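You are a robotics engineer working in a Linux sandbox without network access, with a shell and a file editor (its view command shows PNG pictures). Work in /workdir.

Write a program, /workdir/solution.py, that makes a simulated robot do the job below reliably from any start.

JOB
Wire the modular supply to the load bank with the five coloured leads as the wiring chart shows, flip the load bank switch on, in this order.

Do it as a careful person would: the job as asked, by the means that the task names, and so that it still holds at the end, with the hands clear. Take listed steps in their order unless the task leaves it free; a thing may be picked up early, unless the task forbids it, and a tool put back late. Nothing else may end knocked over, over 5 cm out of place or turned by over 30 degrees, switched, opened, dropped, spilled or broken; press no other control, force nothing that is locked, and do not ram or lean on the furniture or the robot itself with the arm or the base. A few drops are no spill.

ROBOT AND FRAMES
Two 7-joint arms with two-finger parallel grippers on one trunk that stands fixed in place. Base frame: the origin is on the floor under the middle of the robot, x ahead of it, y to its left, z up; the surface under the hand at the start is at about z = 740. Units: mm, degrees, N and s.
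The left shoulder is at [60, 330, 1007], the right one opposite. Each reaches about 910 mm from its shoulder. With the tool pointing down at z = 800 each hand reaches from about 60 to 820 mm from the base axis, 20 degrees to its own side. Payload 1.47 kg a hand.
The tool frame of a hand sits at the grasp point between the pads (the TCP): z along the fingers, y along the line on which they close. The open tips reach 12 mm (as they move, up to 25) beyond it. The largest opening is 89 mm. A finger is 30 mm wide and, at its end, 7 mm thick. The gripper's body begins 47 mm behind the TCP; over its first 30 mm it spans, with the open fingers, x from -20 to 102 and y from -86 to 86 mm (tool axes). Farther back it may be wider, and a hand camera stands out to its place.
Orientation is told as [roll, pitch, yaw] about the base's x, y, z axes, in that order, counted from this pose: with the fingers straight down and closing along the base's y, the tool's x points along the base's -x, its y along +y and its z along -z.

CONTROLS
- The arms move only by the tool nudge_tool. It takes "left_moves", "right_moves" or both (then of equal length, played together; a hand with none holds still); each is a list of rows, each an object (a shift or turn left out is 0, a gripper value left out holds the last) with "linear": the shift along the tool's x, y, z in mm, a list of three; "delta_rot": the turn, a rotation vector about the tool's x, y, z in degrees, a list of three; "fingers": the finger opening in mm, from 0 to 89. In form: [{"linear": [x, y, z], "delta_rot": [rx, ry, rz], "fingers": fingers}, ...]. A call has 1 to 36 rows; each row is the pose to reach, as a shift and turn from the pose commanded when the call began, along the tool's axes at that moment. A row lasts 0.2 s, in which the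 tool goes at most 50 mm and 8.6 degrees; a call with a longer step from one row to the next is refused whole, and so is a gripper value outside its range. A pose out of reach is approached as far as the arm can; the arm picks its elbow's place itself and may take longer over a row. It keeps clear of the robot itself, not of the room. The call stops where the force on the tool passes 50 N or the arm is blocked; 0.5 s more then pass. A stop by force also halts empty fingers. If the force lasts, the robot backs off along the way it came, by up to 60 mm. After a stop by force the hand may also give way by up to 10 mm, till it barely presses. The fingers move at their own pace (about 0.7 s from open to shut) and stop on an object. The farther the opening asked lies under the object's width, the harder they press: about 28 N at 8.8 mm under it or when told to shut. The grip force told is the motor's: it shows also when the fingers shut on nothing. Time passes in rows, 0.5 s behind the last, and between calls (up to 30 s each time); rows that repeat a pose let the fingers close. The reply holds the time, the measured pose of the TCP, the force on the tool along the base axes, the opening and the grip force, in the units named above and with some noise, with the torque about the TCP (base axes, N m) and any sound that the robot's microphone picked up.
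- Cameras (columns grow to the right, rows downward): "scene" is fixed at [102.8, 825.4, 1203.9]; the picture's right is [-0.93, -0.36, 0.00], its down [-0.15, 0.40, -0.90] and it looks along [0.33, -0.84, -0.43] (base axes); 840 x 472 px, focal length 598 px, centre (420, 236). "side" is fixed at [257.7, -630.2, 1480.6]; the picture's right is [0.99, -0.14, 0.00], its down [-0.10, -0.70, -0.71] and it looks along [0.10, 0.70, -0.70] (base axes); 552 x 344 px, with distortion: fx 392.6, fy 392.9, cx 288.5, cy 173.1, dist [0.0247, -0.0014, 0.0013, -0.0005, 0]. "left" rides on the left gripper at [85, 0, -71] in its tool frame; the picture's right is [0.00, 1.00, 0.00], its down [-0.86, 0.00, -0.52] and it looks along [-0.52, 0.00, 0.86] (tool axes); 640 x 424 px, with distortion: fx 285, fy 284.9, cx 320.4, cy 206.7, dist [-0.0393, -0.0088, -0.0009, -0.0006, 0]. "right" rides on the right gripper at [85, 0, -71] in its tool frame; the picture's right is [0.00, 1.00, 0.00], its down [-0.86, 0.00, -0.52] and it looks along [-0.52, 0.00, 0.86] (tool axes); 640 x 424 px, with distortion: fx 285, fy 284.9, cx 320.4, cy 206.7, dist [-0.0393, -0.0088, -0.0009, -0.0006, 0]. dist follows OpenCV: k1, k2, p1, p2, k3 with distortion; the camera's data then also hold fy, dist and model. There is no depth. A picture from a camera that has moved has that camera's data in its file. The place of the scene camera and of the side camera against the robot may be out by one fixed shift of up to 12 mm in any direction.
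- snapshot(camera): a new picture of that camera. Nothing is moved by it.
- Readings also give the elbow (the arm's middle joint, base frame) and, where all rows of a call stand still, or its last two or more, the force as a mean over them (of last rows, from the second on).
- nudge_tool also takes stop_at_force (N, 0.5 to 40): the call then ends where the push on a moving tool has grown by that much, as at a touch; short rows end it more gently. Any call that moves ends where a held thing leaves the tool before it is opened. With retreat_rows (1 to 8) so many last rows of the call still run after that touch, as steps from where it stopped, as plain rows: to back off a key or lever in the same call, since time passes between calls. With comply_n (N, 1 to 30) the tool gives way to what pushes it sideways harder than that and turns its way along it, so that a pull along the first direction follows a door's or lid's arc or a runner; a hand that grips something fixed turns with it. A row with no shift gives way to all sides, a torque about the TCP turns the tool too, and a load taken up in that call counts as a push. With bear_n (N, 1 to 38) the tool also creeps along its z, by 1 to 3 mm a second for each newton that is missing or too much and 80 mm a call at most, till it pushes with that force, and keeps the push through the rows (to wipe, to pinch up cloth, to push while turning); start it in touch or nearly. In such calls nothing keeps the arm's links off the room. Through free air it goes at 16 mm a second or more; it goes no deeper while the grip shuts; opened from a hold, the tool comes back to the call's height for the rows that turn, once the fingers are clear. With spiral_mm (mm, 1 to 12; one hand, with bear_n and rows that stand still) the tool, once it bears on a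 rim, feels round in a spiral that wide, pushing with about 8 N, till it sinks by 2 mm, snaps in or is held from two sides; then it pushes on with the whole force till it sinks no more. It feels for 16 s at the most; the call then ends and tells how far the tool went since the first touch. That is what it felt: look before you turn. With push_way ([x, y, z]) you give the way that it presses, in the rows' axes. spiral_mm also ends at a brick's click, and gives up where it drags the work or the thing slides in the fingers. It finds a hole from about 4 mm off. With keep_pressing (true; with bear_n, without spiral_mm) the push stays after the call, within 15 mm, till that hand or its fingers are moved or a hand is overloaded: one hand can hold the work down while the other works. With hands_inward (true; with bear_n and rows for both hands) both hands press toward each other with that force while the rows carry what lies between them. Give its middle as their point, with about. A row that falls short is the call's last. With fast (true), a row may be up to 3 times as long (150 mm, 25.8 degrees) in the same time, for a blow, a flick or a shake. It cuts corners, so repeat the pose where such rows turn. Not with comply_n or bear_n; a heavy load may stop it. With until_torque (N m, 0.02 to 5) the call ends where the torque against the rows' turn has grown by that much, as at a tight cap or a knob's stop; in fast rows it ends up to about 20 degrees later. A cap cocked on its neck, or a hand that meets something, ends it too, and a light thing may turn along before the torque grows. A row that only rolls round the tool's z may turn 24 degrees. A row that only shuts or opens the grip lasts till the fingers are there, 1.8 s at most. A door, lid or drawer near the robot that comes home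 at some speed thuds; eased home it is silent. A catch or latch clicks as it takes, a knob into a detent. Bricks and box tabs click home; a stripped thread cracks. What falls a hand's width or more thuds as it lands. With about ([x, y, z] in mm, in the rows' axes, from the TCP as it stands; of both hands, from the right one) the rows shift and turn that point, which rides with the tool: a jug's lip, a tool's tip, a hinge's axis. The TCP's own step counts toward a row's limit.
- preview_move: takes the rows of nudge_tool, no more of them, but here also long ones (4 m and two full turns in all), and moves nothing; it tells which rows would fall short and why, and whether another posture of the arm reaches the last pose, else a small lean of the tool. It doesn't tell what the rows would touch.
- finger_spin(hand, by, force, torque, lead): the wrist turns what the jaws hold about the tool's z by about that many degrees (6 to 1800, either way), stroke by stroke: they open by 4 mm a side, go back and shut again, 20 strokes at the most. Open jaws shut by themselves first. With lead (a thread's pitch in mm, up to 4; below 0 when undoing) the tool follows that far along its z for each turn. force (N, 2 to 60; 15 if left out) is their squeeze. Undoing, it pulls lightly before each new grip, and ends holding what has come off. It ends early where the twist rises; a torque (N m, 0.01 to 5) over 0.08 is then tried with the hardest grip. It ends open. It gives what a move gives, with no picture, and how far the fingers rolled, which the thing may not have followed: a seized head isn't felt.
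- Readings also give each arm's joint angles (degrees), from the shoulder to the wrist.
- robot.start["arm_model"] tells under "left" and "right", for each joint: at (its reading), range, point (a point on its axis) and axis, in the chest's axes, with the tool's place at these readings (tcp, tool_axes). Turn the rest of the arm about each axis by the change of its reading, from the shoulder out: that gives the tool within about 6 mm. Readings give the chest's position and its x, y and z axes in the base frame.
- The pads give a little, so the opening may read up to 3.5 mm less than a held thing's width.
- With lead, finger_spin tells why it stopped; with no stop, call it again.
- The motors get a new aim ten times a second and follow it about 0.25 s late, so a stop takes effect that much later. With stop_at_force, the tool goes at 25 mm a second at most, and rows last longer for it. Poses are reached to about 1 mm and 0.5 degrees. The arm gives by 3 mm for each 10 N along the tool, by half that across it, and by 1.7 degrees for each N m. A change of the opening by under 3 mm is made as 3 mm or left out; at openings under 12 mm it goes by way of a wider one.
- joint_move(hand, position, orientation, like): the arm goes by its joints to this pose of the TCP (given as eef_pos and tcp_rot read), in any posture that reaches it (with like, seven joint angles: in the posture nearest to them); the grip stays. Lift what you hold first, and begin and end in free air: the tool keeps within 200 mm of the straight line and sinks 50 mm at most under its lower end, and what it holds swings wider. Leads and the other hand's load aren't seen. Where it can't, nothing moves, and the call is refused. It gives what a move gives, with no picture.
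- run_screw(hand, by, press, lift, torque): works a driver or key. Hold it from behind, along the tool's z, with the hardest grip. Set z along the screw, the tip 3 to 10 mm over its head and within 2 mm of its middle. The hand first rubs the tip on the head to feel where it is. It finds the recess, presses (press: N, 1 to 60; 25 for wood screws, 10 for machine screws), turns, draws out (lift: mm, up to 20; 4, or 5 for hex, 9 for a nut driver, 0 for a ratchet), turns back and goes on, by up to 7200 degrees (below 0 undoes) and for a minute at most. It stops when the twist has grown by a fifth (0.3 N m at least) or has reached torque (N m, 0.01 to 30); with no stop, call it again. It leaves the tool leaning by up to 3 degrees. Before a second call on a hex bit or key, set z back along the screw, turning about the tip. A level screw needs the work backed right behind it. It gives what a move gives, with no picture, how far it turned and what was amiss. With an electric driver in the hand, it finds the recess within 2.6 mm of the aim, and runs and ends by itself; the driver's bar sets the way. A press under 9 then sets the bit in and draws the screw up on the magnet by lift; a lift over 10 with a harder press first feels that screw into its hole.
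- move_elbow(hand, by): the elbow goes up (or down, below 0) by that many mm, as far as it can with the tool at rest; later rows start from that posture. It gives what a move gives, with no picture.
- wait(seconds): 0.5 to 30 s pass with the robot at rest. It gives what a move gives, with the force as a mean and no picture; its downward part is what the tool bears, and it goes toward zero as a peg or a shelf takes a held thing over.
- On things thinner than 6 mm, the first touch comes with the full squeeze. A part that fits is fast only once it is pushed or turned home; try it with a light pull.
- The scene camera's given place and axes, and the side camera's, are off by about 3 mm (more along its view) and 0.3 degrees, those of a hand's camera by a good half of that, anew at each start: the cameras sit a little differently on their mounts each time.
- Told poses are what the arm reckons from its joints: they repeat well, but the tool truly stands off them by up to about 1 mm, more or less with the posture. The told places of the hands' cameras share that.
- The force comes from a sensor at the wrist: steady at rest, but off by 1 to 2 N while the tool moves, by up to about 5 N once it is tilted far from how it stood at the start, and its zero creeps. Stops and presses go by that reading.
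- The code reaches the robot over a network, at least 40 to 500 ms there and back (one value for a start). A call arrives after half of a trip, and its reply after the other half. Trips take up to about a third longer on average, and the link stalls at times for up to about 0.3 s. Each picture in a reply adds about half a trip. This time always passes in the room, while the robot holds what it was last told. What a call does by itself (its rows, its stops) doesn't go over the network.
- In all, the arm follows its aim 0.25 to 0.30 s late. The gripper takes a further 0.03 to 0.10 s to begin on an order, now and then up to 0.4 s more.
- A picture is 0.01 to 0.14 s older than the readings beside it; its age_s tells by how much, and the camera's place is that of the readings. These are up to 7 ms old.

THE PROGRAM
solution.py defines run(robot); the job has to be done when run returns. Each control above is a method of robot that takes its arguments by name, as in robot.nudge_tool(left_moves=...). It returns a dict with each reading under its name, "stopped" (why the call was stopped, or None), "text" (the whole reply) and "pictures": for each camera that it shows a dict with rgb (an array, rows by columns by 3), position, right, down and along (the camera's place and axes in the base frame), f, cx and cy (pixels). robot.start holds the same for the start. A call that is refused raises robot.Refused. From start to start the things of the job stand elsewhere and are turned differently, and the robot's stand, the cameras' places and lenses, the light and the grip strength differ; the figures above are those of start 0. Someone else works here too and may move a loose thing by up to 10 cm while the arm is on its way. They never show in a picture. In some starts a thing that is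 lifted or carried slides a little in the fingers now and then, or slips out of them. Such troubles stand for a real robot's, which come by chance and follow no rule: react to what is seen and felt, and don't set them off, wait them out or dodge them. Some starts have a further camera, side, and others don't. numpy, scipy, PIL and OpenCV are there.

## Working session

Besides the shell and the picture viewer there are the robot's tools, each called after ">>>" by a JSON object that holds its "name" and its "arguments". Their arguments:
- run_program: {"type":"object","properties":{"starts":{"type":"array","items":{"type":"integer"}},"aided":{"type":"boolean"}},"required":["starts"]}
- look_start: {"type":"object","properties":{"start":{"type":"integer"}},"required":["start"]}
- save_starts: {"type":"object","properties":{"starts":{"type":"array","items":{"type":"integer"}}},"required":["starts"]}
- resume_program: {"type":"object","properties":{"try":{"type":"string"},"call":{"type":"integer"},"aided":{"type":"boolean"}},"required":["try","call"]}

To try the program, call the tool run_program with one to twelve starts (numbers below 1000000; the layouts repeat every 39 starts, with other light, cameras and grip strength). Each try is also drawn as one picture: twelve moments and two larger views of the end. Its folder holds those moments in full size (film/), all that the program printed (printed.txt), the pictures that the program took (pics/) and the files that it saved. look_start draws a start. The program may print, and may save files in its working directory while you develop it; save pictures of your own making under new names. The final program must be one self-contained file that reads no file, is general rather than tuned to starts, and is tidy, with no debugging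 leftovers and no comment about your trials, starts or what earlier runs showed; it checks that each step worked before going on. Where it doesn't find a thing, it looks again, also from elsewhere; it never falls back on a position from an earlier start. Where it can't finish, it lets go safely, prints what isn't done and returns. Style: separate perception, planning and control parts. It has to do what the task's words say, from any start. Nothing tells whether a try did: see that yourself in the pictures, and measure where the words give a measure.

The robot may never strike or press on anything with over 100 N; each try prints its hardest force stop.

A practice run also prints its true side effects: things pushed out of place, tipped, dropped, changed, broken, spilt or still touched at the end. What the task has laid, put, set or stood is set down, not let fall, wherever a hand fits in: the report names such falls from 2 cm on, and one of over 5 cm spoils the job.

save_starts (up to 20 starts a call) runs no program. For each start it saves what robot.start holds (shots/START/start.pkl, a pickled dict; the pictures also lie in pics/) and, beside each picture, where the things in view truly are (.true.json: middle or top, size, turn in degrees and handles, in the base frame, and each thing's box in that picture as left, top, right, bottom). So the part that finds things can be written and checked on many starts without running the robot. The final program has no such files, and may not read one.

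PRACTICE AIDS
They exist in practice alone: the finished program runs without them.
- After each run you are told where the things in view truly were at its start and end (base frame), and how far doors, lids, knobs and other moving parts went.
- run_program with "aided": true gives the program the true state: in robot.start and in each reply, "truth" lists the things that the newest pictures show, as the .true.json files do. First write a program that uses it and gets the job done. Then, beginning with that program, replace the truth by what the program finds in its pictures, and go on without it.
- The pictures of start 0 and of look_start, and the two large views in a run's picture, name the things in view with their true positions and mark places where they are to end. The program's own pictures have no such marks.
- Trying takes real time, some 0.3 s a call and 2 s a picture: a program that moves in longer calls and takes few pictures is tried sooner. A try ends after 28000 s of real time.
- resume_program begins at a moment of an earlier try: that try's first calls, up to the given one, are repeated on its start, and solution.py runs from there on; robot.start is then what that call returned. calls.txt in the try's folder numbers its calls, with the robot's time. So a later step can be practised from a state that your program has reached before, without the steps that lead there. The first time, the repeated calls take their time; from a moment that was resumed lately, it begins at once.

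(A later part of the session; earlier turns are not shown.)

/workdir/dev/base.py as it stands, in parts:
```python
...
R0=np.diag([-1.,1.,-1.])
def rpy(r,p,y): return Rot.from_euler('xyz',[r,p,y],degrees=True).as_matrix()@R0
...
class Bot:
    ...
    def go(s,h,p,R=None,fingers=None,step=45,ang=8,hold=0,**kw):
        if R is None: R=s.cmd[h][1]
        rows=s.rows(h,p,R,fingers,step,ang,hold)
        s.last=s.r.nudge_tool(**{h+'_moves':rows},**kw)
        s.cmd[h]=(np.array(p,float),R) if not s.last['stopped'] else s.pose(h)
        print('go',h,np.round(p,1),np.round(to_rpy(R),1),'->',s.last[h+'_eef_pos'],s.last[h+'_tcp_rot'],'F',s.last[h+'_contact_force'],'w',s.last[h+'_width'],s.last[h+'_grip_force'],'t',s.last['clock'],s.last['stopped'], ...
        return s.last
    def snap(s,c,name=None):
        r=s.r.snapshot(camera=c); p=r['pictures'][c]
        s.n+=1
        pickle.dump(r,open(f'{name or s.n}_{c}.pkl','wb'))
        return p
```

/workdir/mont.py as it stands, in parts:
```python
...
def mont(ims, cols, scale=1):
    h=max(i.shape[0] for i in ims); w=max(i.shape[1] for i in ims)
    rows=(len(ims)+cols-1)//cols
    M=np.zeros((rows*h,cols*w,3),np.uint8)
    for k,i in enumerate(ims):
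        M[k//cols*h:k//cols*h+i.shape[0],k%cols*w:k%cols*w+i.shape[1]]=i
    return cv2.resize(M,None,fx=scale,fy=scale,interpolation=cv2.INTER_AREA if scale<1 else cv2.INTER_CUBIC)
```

View /workdir/v/a.png

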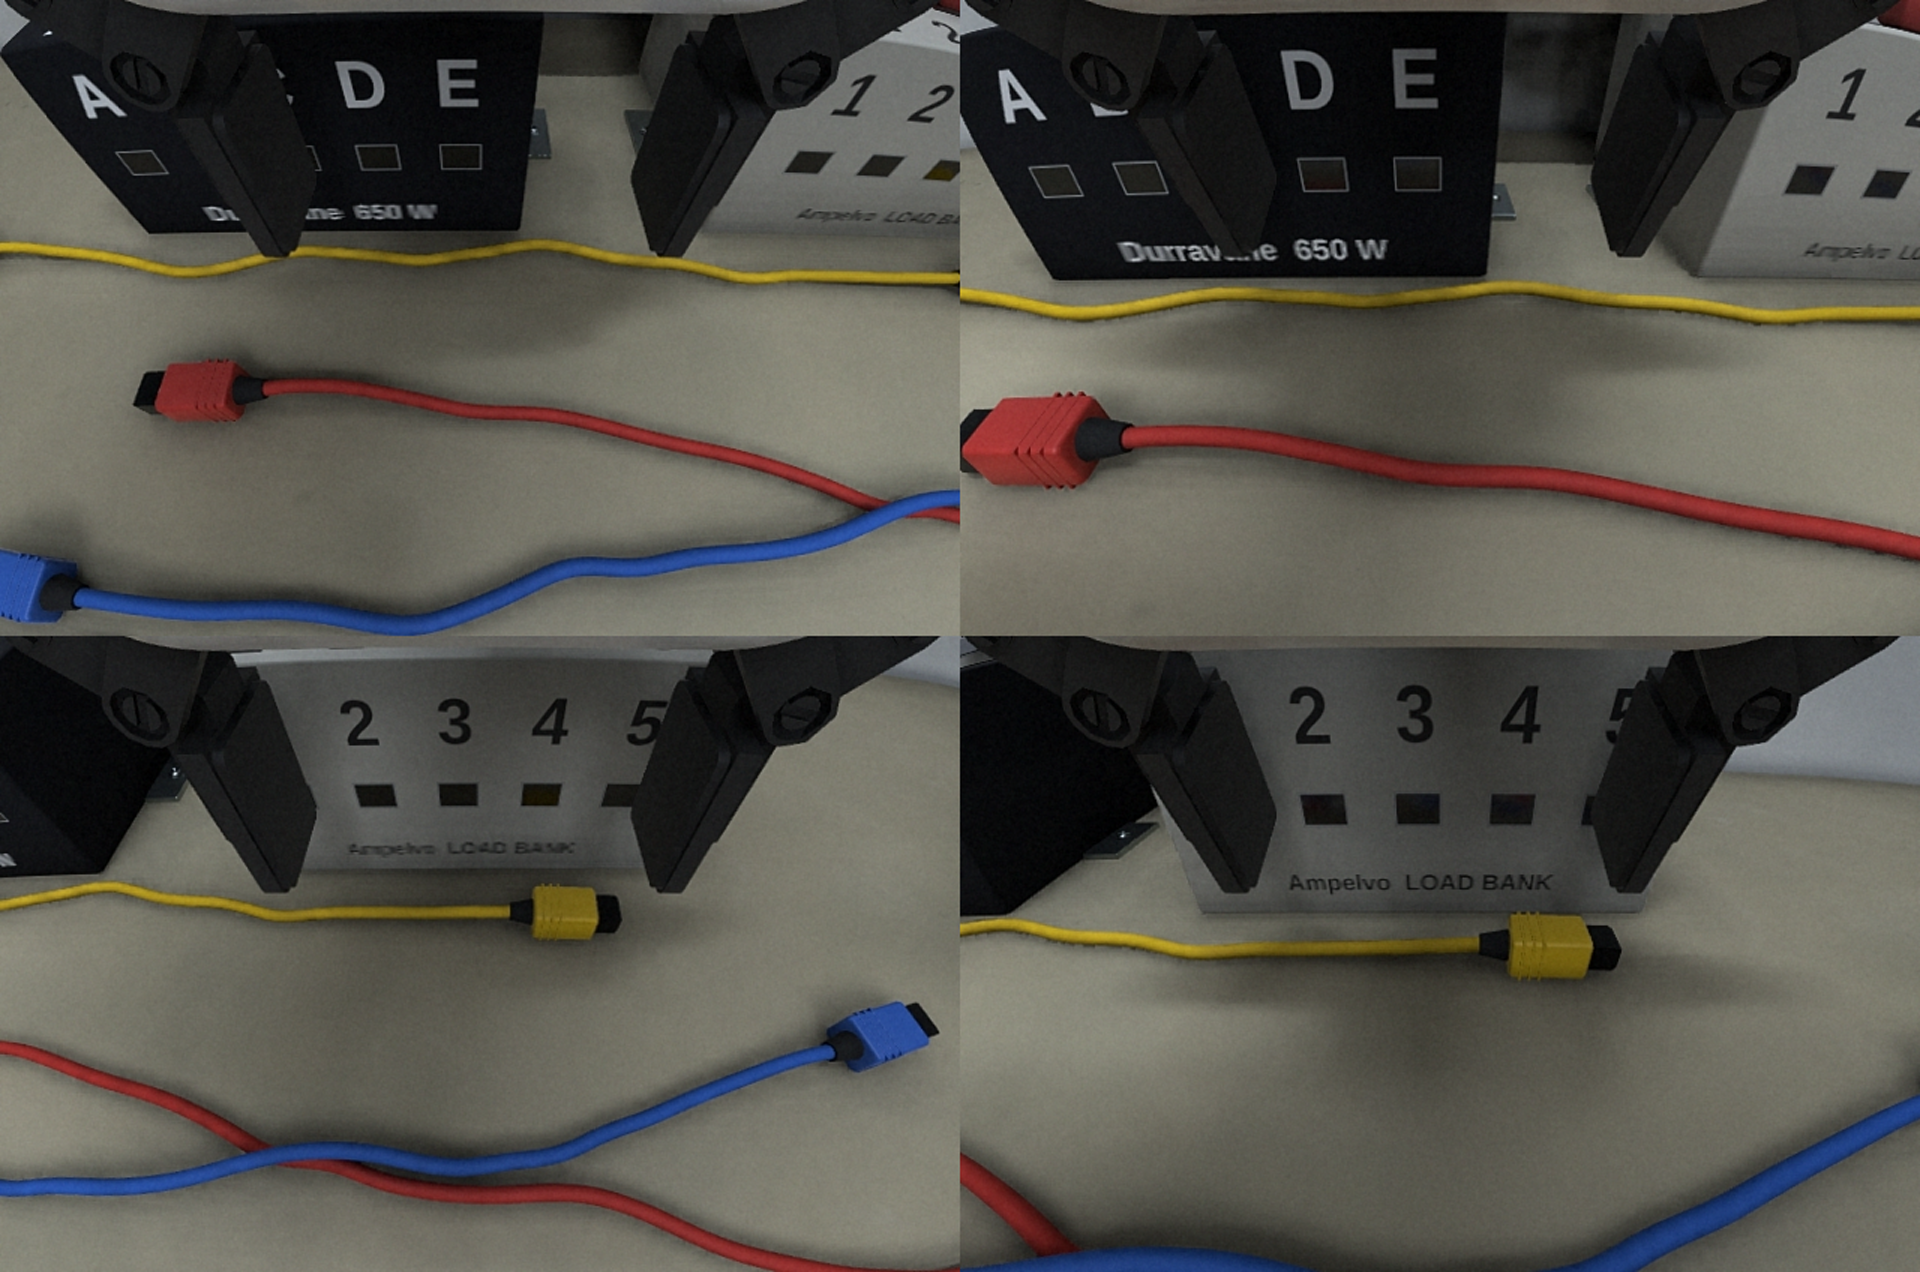

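View /workdir/v/b.png

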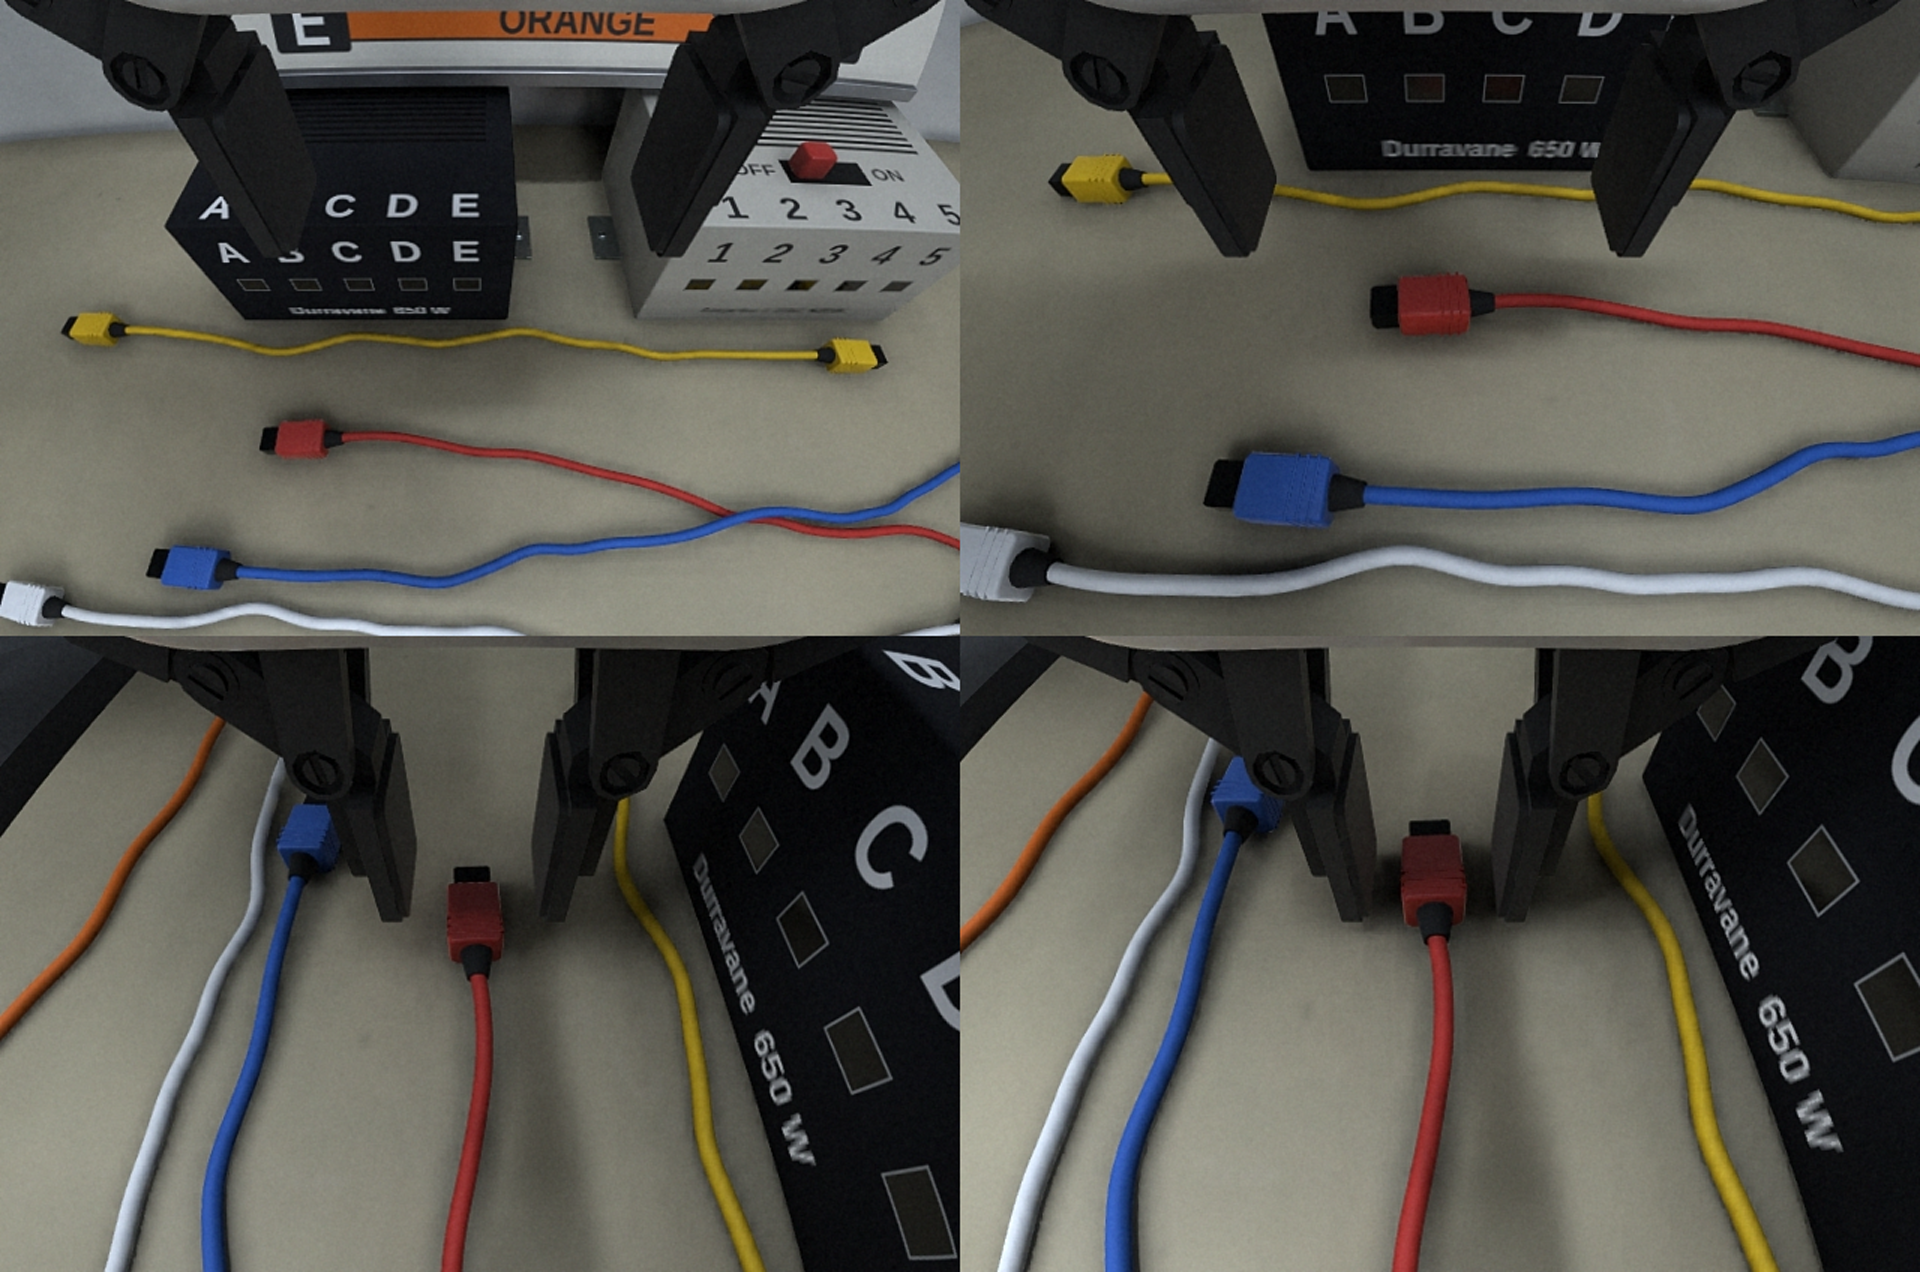

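View /workdir/runs/003_start0/film.png

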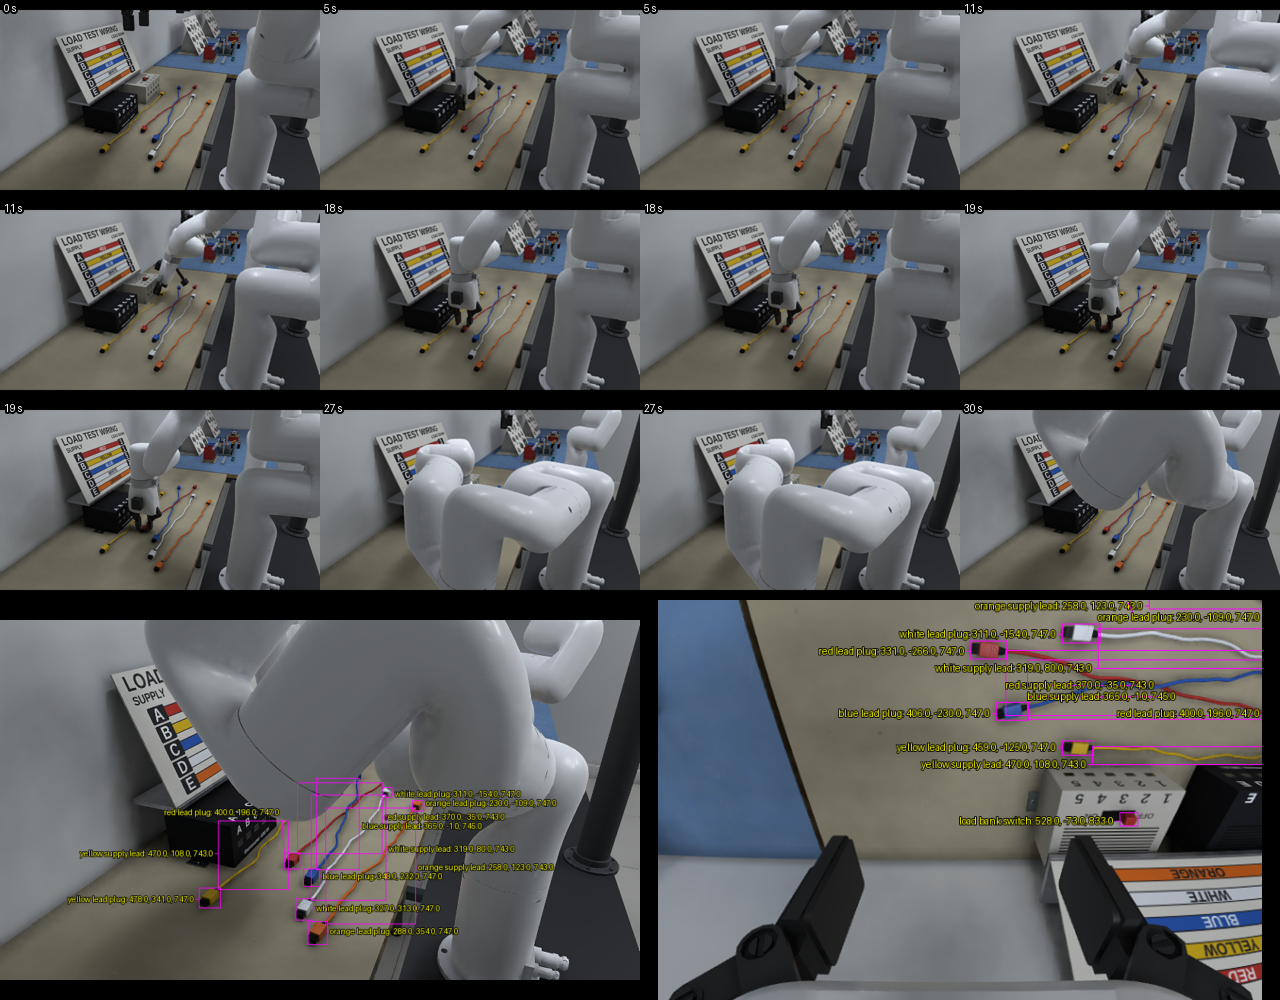

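```bash
cd /workdir; cat > dev/cam.py <<'E'
import numpy as np, cv2, pickle, json
def load(run,n,c):
    p=json.load(open(f'{run}/pics/{n:03d}_{c}.json')); p={k:(np.array(v) if isinstance(v,list) else v) for k,v in p.items()}
    p['rgb']=cv2.imread(f'{run}/pics/{n:03d}_{c}.png')[:,:,::-1].copy(); return p
def project(p,X):
    X=np.asarray(X,float); d=X-p['position']
    z=d@p['along']; x=d@p['right']/z; y=d@p['down']/z
    k1,k2,p1,p2,k3=p.get('dist',[0]*5); r2=x*x+y*y
    g=1+k1*r2+k2*r2*r2+k3*r2**3
    xd=x*g+2*p1*x*y+p2*(r2+2*x*x); yd=y*g+p1*(r2+2*y*y)+2*p2*x*y
    uv=np.stack([xd*p['f']+p['cx'],yd*p.get('fy',p['f'])+p['cy']],-1)
    uv[(z<1)|(r2>3)]=-1e4
    return uv
def ray(p,uv):
    K=np.array([[p['f'],0,p['cx']],[0,p.get('fy',p['f']),p['cy']],[0,0,1]])
    q=cv2.undistortPointsIter(np.array(uv,float).reshape(-1,1,2),K,np.array(p.get('dist',[0]*5),float),None,None,(3,50,1e-9))[:,0]
    d=q[:,:1]*p['right']+q[:,1:]*p['down']+p['along']
    return d/np.linalg.norm(d,axis=1,keepdims=True)
def rect(p,o,u,v,nu,nv):
    U,V=np.meshgrid(np.arange(nu),np.arange(nv))
    X=np.array(o)+U[...,None]*np.array(u)+V[...,None]*np.array(v)
    uv=project(p,X).astype(np.float32)
    return cv2.remap(p['rgb'],uv[...,0],uv[...,1],cv2.INTER_CUBIC)
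E
cat > t1.py <<'E'
import sys; sys.path.insert(0,'dev')
from cam import *; from mont import *
run='runs/003_start0'
import glob
ns=[3,5,7,9,11,13,15,17]
fs=sorted(glob.glob(run+'/pics/*_left.png')); print(fs)
P=[load(run,int(f.split('/')[-1][:3]),'left') for f in fs]
for p in P: print(p['position'])
def hp(p,x):
    g=rect(p,[x,230,835],[0,-.5,0],[0,0,-.5],800,200).astype(np.float32).mean(2)
    return g
for name,idx,sl in [('supply',[1,2,3,6,7],slice(60,320)),('bank',[1,2,3,4,5],slice(490,780))]:
  for a in idx:
    for b in idx:
      if a<b:
        xs=np.arange(480,510,.25); sc=[]
        for x in xs:
            A=hp(P[a],x)[40:180,sl];B=hp(P[b],x)[40:180,sl]
            A=A-cv2.GaussianBlur(A,(0,0),4);B=B-cv2.GaussianBlur(B,(0,0),4)
            sc.append((A*B).sum()/np.sqrt((A*A).sum()*(B*B).sum()+1e-6))
        print(name,a,b,xs[np.argmax(sc)],round(max(sc),2))
E
python3 t1.py
```

```text
['runs/003_start0/pics/000_left.png', 'runs/003_start0/pics/003_left.png', 'runs/003_start0/pics/006_left.png', 'runs/003_start0/pics/008_left.png', 'runs/003_start0/pics/010_left.png', 'runs/003_start0/pics/013_left.png', 'runs/003_start0/pics/015_left.png', 'runs/003_start0/pics/018_left.png', 'runs/003_start0/pics/020_left.png', 'runs/003_start0/pics/025_left.png', 'runs/003_start0/pics/026_left.png']
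[ 328.1  207.9 1183.9]
[345.4  99.3 970.8]
[354.9  99.  880.7]
[351.7  99.6 827.4]
[354.6 -91.1 880.5]
[350.8 -90.8 827.2]
[326.  190.9 870.6]
[410.  105.9 860.6]
[410.7 105.8 840.2]
[377.9 294.2 857.7]
[377.8 294.1 857.8]
supply 1 2 487.0 0.66
supply 1 3 487.5 0.59
supply 1 6 486.75 0.38
supply 1 7 488.5 0.18
supply 2 3 488.25 0.71
supply 2 6 487.0 0.36
supply 2 7 485.75 0.12
supply 3 6 487.75 0.31
supply 3 7 487.25 0.11
supply 6 7 486.0 0.13
bank 1 2 487.5 0.49
bank 1 3 487.5 0.38
bank 1 4 487.75 0.43
bank 1 5 487.75 0.5
bank 2 3 488.0 0.47
bank 2 4 487.0 0.17
bank 2 5 487.25 0.25
bank 3 4 486.75 0.13
bank 3 5 487.25 0.17
bank 4 5 486.0 0.69
```

```bash
cd /workdir; cat > t1.py <<'E'
import sys; sys.path.insert(0,'dev')
from cam import *; from mont import *
run='runs/003_start0'
import glob
fs=sorted(glob.glob(run+'/pics/*_left.png'))
P=[load(run,int(f.split('/')[-1][:3]),'left') for f in fs]
ims=[]
for i in [2,3,6,4,5]:
    im=rect(P[i],[487.5,220,835],[0,-.2,0],[0,0,-.2],2000,500)[:,:,::-1].copy()
    im=(255*(im/255.)**0.6).astype(np.uint8)
    for y in range(220,-180,-20):
        cv2.line(im,(int((220-y)*5),0),(int((220-y)*5),12),(0,255,0)); cv2.putText(im,str(y),(int((220-y)*5),25),0,.5,(0,255,0))
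    for z in range(830,735,-10):
        cv2.line(im,(0,int((835-z)*5)),(12,int((835-z)*5)),(0,255,0)); cv2.putText(im,str(z),(14,int((835-z)*5)+5),0,.5,(0,255,0))
    ims.append(im)
cv2.imwrite('v/a.png',mont(ims[:2]+ims[3:],1,1))
E
python3 t1.py
```

```text
(no output)
```

View /workdir/v/a.png

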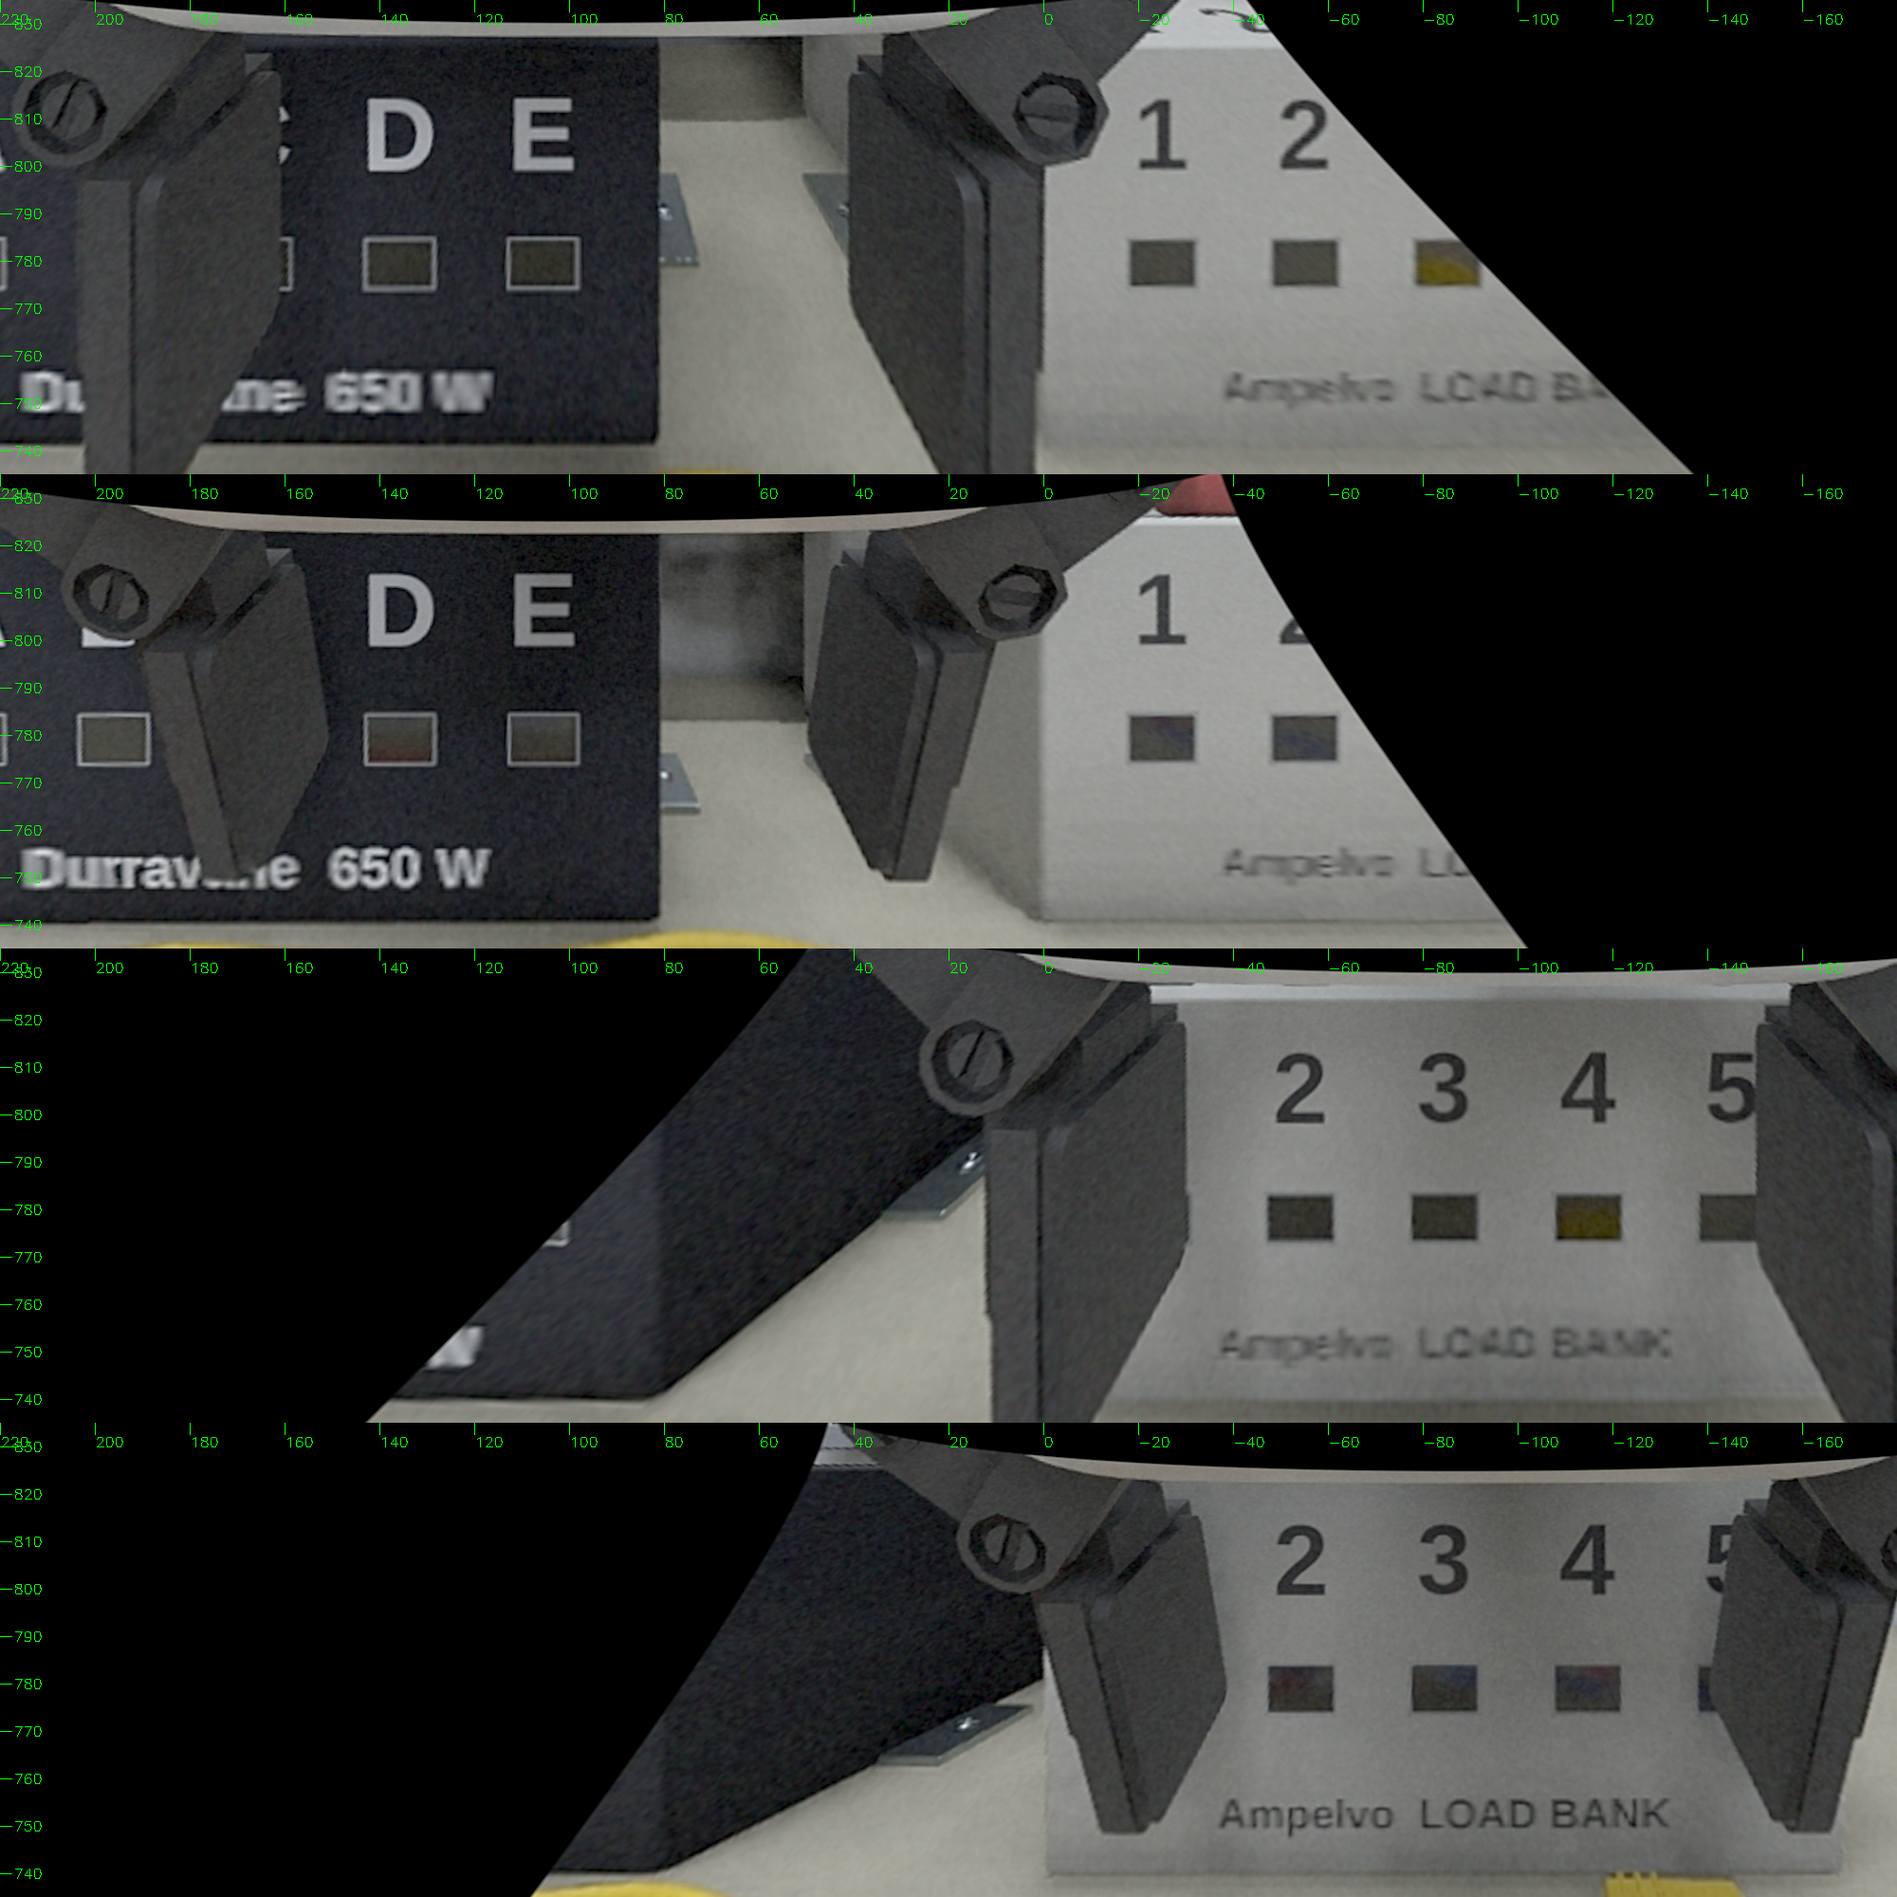

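```bash
cd /workdir; cat > t1.py <<'E'
import sys; sys.path.insert(0,'dev')
from cam import *; from mont import *
run='runs/003_start0'
import glob
fs=sorted(glob.glob(run+'/pics/*_left.png'))
P=[load(run,int(f.split('/')[-1][:3]),'left') for f in fs]
ims=[]
for i,c in [(6,(410,192)),(6,(348,232)),(8,(410,192)),(3,(410,192)),(4,(459,-125)),(5,(459,-125))]:
    im=rect(P[i],[c[0]+20,c[1]+35,754],[0,-1/12,0],[-1/12,0,0],840,540)[:,:,::-1].copy()
    im=(255*(im/255.)**0.6).astype(np.uint8)
    for k in range(0,70,5):
        cv2.line(im,(k*12,0),(k*12,12),(0,255,0)); cv2.putText(im,str(35-k),(k*12,25),0,.5,(0,255,0))
        cv2.line(im,(0,k*12),(12,k*12),(0,255,0)); cv2.putText(im,str(20-k),(14,k*12+5),0,.5,(0,255,0))
    ims.append(im)
cv2.imwrite('v/a.png',mont(ims,2,1))
E
python3 t1.py
cat dev/base.py > solution.py; cat >> solution.py <<'E'
def run(robot):
    b=Bot(robot)
    b.go('right',[400,-300,1050],rpy(0,0,0))
    b.go('left',[410,186,800],rpy(0,0,93),fingers=32)
    b.go('left',[410,186,767],hold=2); b.snap('left')
    b.go('left',[410,186,755],step=2,stop_at_force=4)
    z=b.last['left_eef_pos'][2]
    b.go('left',[410,186,z+2.5],hold=2)
    b.go('left',[410,186,z+2.5],fingers=0,hold=3); b.snap('left')
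    b.go('left',[410,186,830]); b.snap('left')
    b.go('left',[440,225,830],rpy(0,0,0))
    b.go('left',[450,225,z+2.5+32],hold=2); b.snap('left')
    print([t for t in b.last.get('truth',[]) if 'red lead plug' in t['name']])
    b.go('right',[400,-50,900],rpy(0,0,60))
    b.go('right',[440,60,790],rpy(30,0,0)@R0@rpy(0,0,80)); b.snap('right')
    b.go('left',[458,225,z+2.5+32],hold=2); b.snap('left')
    for x in np.arange(459,482,1.):
        r=b.go('left',[x,225,z+2.5+32],hold=2)
        print(r['left_moment'],[l for l in r['text'].split('\n') if ':' not in l or 'sound' in l or 'hear' in l])
        if abs(r['left_contact_force'][0])>38: break
    b.snap('left');b.snap('right')
    print([t for t in b.last.get('truth',[]) if 'red lead plug' in t['name']])
    p=b.cmd['left'][0]
    b.go('left',p,fingers=25,hold=3)
    b.go('left',p+[-5,0,60]); b.snap('left');b.snap('right');b.snap('scene')
E
```

```text
(no output)
```

>>> {"name": "run_program", "arguments": {"starts": [0], "aided": true}}

```text
start 0: the program ran to its end; ended at 58 s after 48 calls; force stops 0; side effects: none; picture: runs/004_start0/film.png
truly, at the start (base frame, mm): red supply lead middle [374.0, -37.0, 743.0]; red lead plug middle [410.0, 192.0, 747.0], turned 3.0 degrees; red lead plug middle [331.0, -266.0, 747.0], turned 177.0 degrees; yellow supply lead middle [470.0, 108.0, 743.0]; yellow lead plug middle [478.0, 341.0, 747.0], turned -2.0 degrees; yellow lead plug middle [459.0, -125.0, 747.0], turned 178.0 degrees; blue supply lead middle [365.0, -1.0, 745.0]; blue lead plug middle [348.0, 232.0, 747.0], turned -3.0 degrees; blue lead plug middle [406.0, -230.0, 747.0], turned -166.0 degrees; white supply lead middle [319.0, 80.0, 743.0]; white lead plug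 middle [327.0, 313.0, 747.0], turned -2.0 degrees; white lead plug middle [311.0, -154.0, 747.0], turned 178.0 degrees; orange supply lead middle [258.0, 123.0, 743.0]; orange lead plug middle [288.0, 354.0, 747.0], turned -7.0 degrees; orange lead plug middle [230.0, -109.0, 747.0], turned 173.0 degrees; load bank switch middle [528.0, -73.0, 833.0], slid to 0.0 (shut 0.0, open 24.0)
truly, at the end (base frame, mm): red supply lead middle [375.0, 53.0, 752.0]; red lead plug middle [476.0, 225.0, 780.0], turned -90.0 degrees; red lead plug middle [343.0, -175.0, 747.0], turned 175.0 degrees; yellow supply lead middle [470.0, 108.0, 743.0]; yellow lead plug middle [478.0, 341.0, 747.0], turned -2.0 degrees; yellow lead plug middle [459.0, -125.0, 747.0], turned 178.0 degrees; blue supply lead middle [361.0, -1.0, 745.0]; blue lead plug middle [348.0, 232.0, 747.0], turned -2.0 degrees; blue lead plug middle [405.0, -229.0, 747.0], turned -164.0 degrees; white supply lead middle [319.0, 80.0, 743.0]; white lead plug middle [327.0, 313.0, 747.0], turned -2.0 degrees; white lead plug middle [311.0, -154.0, 747.0], turned 178.0 degrees; orange supply lead middle [258.0, 123.0, 743.0]; orange lead plug middle [288.0, 354.0, 747.0], turned -7.0 degrees; orange lead plug middle [230.0, -109.0, 747.0], turned 173.0 degrees; load bank switch middle [528.0, -73.0, 833.0], slid to 0.0 (shut 0.0, open 24.0)
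truly, parts that move: load bank switch slides from 0 (shut) to 24 (open) mm: 0 at the start, 0 to 0 on the way, 0 at the end
 799.4] [0. 0. 0.] -> [465.4, 224.9, 799.8] [-0.1, 0.5, 0.1] F [-10.3, 0.4, 8.0] w 17.2 27.5 t 37.5 None []
[-0.07, -0.05, 0.01] []
go left [470.  225.  799.4] [0. 0. 0.] -> [465.4, 224.8, 799.9] [0.0, 0.5, 0.2] F [-11.6, 2.0, 9.2] w 17.2 27.8 t 38.9 None []
[-0.06, -0.04, 0.04] []
go left [471.  225.  799.4] [0. 0. 0.] -> [465.7, 224.6, 799.9] [0.0, 0.6, 0.1] F [-12.4, 1.5, 9.7] w 17.2 28.2 t 40.1 None []
[-0.04, -0.02, 0.04] []
go left [472.  225.  799.4] [0. 0. 0.] -> [466.5, 224.7, 800.1] [-0.1, 0.7, 0.1] F [-13.8, 1.0, 10.1] w 17.2 28.0 t 41.5 None []
[-0.05, 0.02, 0.03] []
go left [473.  225.  799.4] [0. 0. 0.] -> [466.5, 224.7, 800.1] [-0.1, 0.7, 0.0] F [-14.9, 0.9, 10.8] w 17.2 27.3 t 42.8 None []
[-0.04, 0.04, 0.04] []
go left [474.  225.  799.4] [0. 0. 0.] -> [470.0, 224.6, 799.8] [0.0, 0.5, 0.1] F [-9.7, 1.4, 7.4] w 16.7 28.0 t 44.1 None []
[-0.02, -0.05, 0.03] ['heard: snap']
go left [475.  225.  799.4] [0. 0. 0.] -> [470.4, 224.6, 799.8] [0.0, 0.6, 0.1] F [-11.7, 2.2, 8.8] w 16.7 28.1 t 45.4 None []
[-0.04, -0.03, 0.05] []
go left [476.  225.  799.4] [0. 0. 0.] -> [470.5, 224.6, 799.8] [0.0, 0.7, 0.1] F [-13.6, 1.7, 9.6] w 16.7 27.6 t 46.7 None []
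[-0.03, -0.01, 0.04] []
go left [477.  225.  799.4] [0. 0. 0.] -> [470.7, 224.7, 800.1] [0.0, 0.7, 0.0] F [-15.8, 1.5, 10.6] w 16.7 27.7 t 48.0 None []
[-0.07, -0.04, 0.0] []
go left [478.  225.  799.4] [0. 0. 0.] -> [470.7, 224.6, 800.1] [0.0, 0.8, 0.0] F [-18.9, 2.3, 12.2] w 16.7 27.8 t 49.3 None []
[-0.03, -0.04, 0.01] []
go left [479.  225.  799.4] [0. 0. 0.] -> [470.8, 224.6, 800.0] [0.0, 1.0, 0.0] F [-20.8, 1.8, 13.1] w 16.7 27.8 t 50.6 None []
[-0.03, 0.01, 0.03] []
go left [480.  225.  799.4] [0. 0. 0.] -> [470.8, 224.6, 800.0] [0.0, 1.0, 0.0] F [-20.3, 1.5, 12.8] w 16.7 27.2 t 51.9 None []
[-0.02, 0.02, 0.01] []
go left [481.  225.  799.4] [0. 0. 0.] -> [470.9, 224.7, 799.9] [0.0, 1.1, 0.0] F [-22.4, 1.2, 14.0] w 16.7 27.7 t 53.2 None []
[-0.02, 0.05, 0.03] []
[{'name': 'red lead plug', 'centre': [476.0, 225.0, 780.0], 'size': [17.0, 14.0, 42.0], 'yaw': -90.0, 'tilt': 90, 'foot_top_z': [773.0, 787.0]}, {'name': 'red lead plug', 'centre': [343.0, -175.0, 747.0], 'size': [17.0, 14.0, 42.0], 'yaw': 175.0, 'tilt': 90, 'foot_top_z': [740.0, 754.0]}]
go left [481.  225.  799.4] [0. 0. 0.] -> [471.8, 225.0, 799.7] [0.0, 1.2, 0.0] F [-0.4, 0.7, 0.1] w 24.9 0.2 t 55.8 None []
go left [476.  225.  859.4] [0. 0. 0.] -> [475.4, 225.5, 859.5] [-0.1, 0.1, 0.0] F [0.0, 0.4, -0.3] w 24.9 0.1 t 57.1 None []
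```

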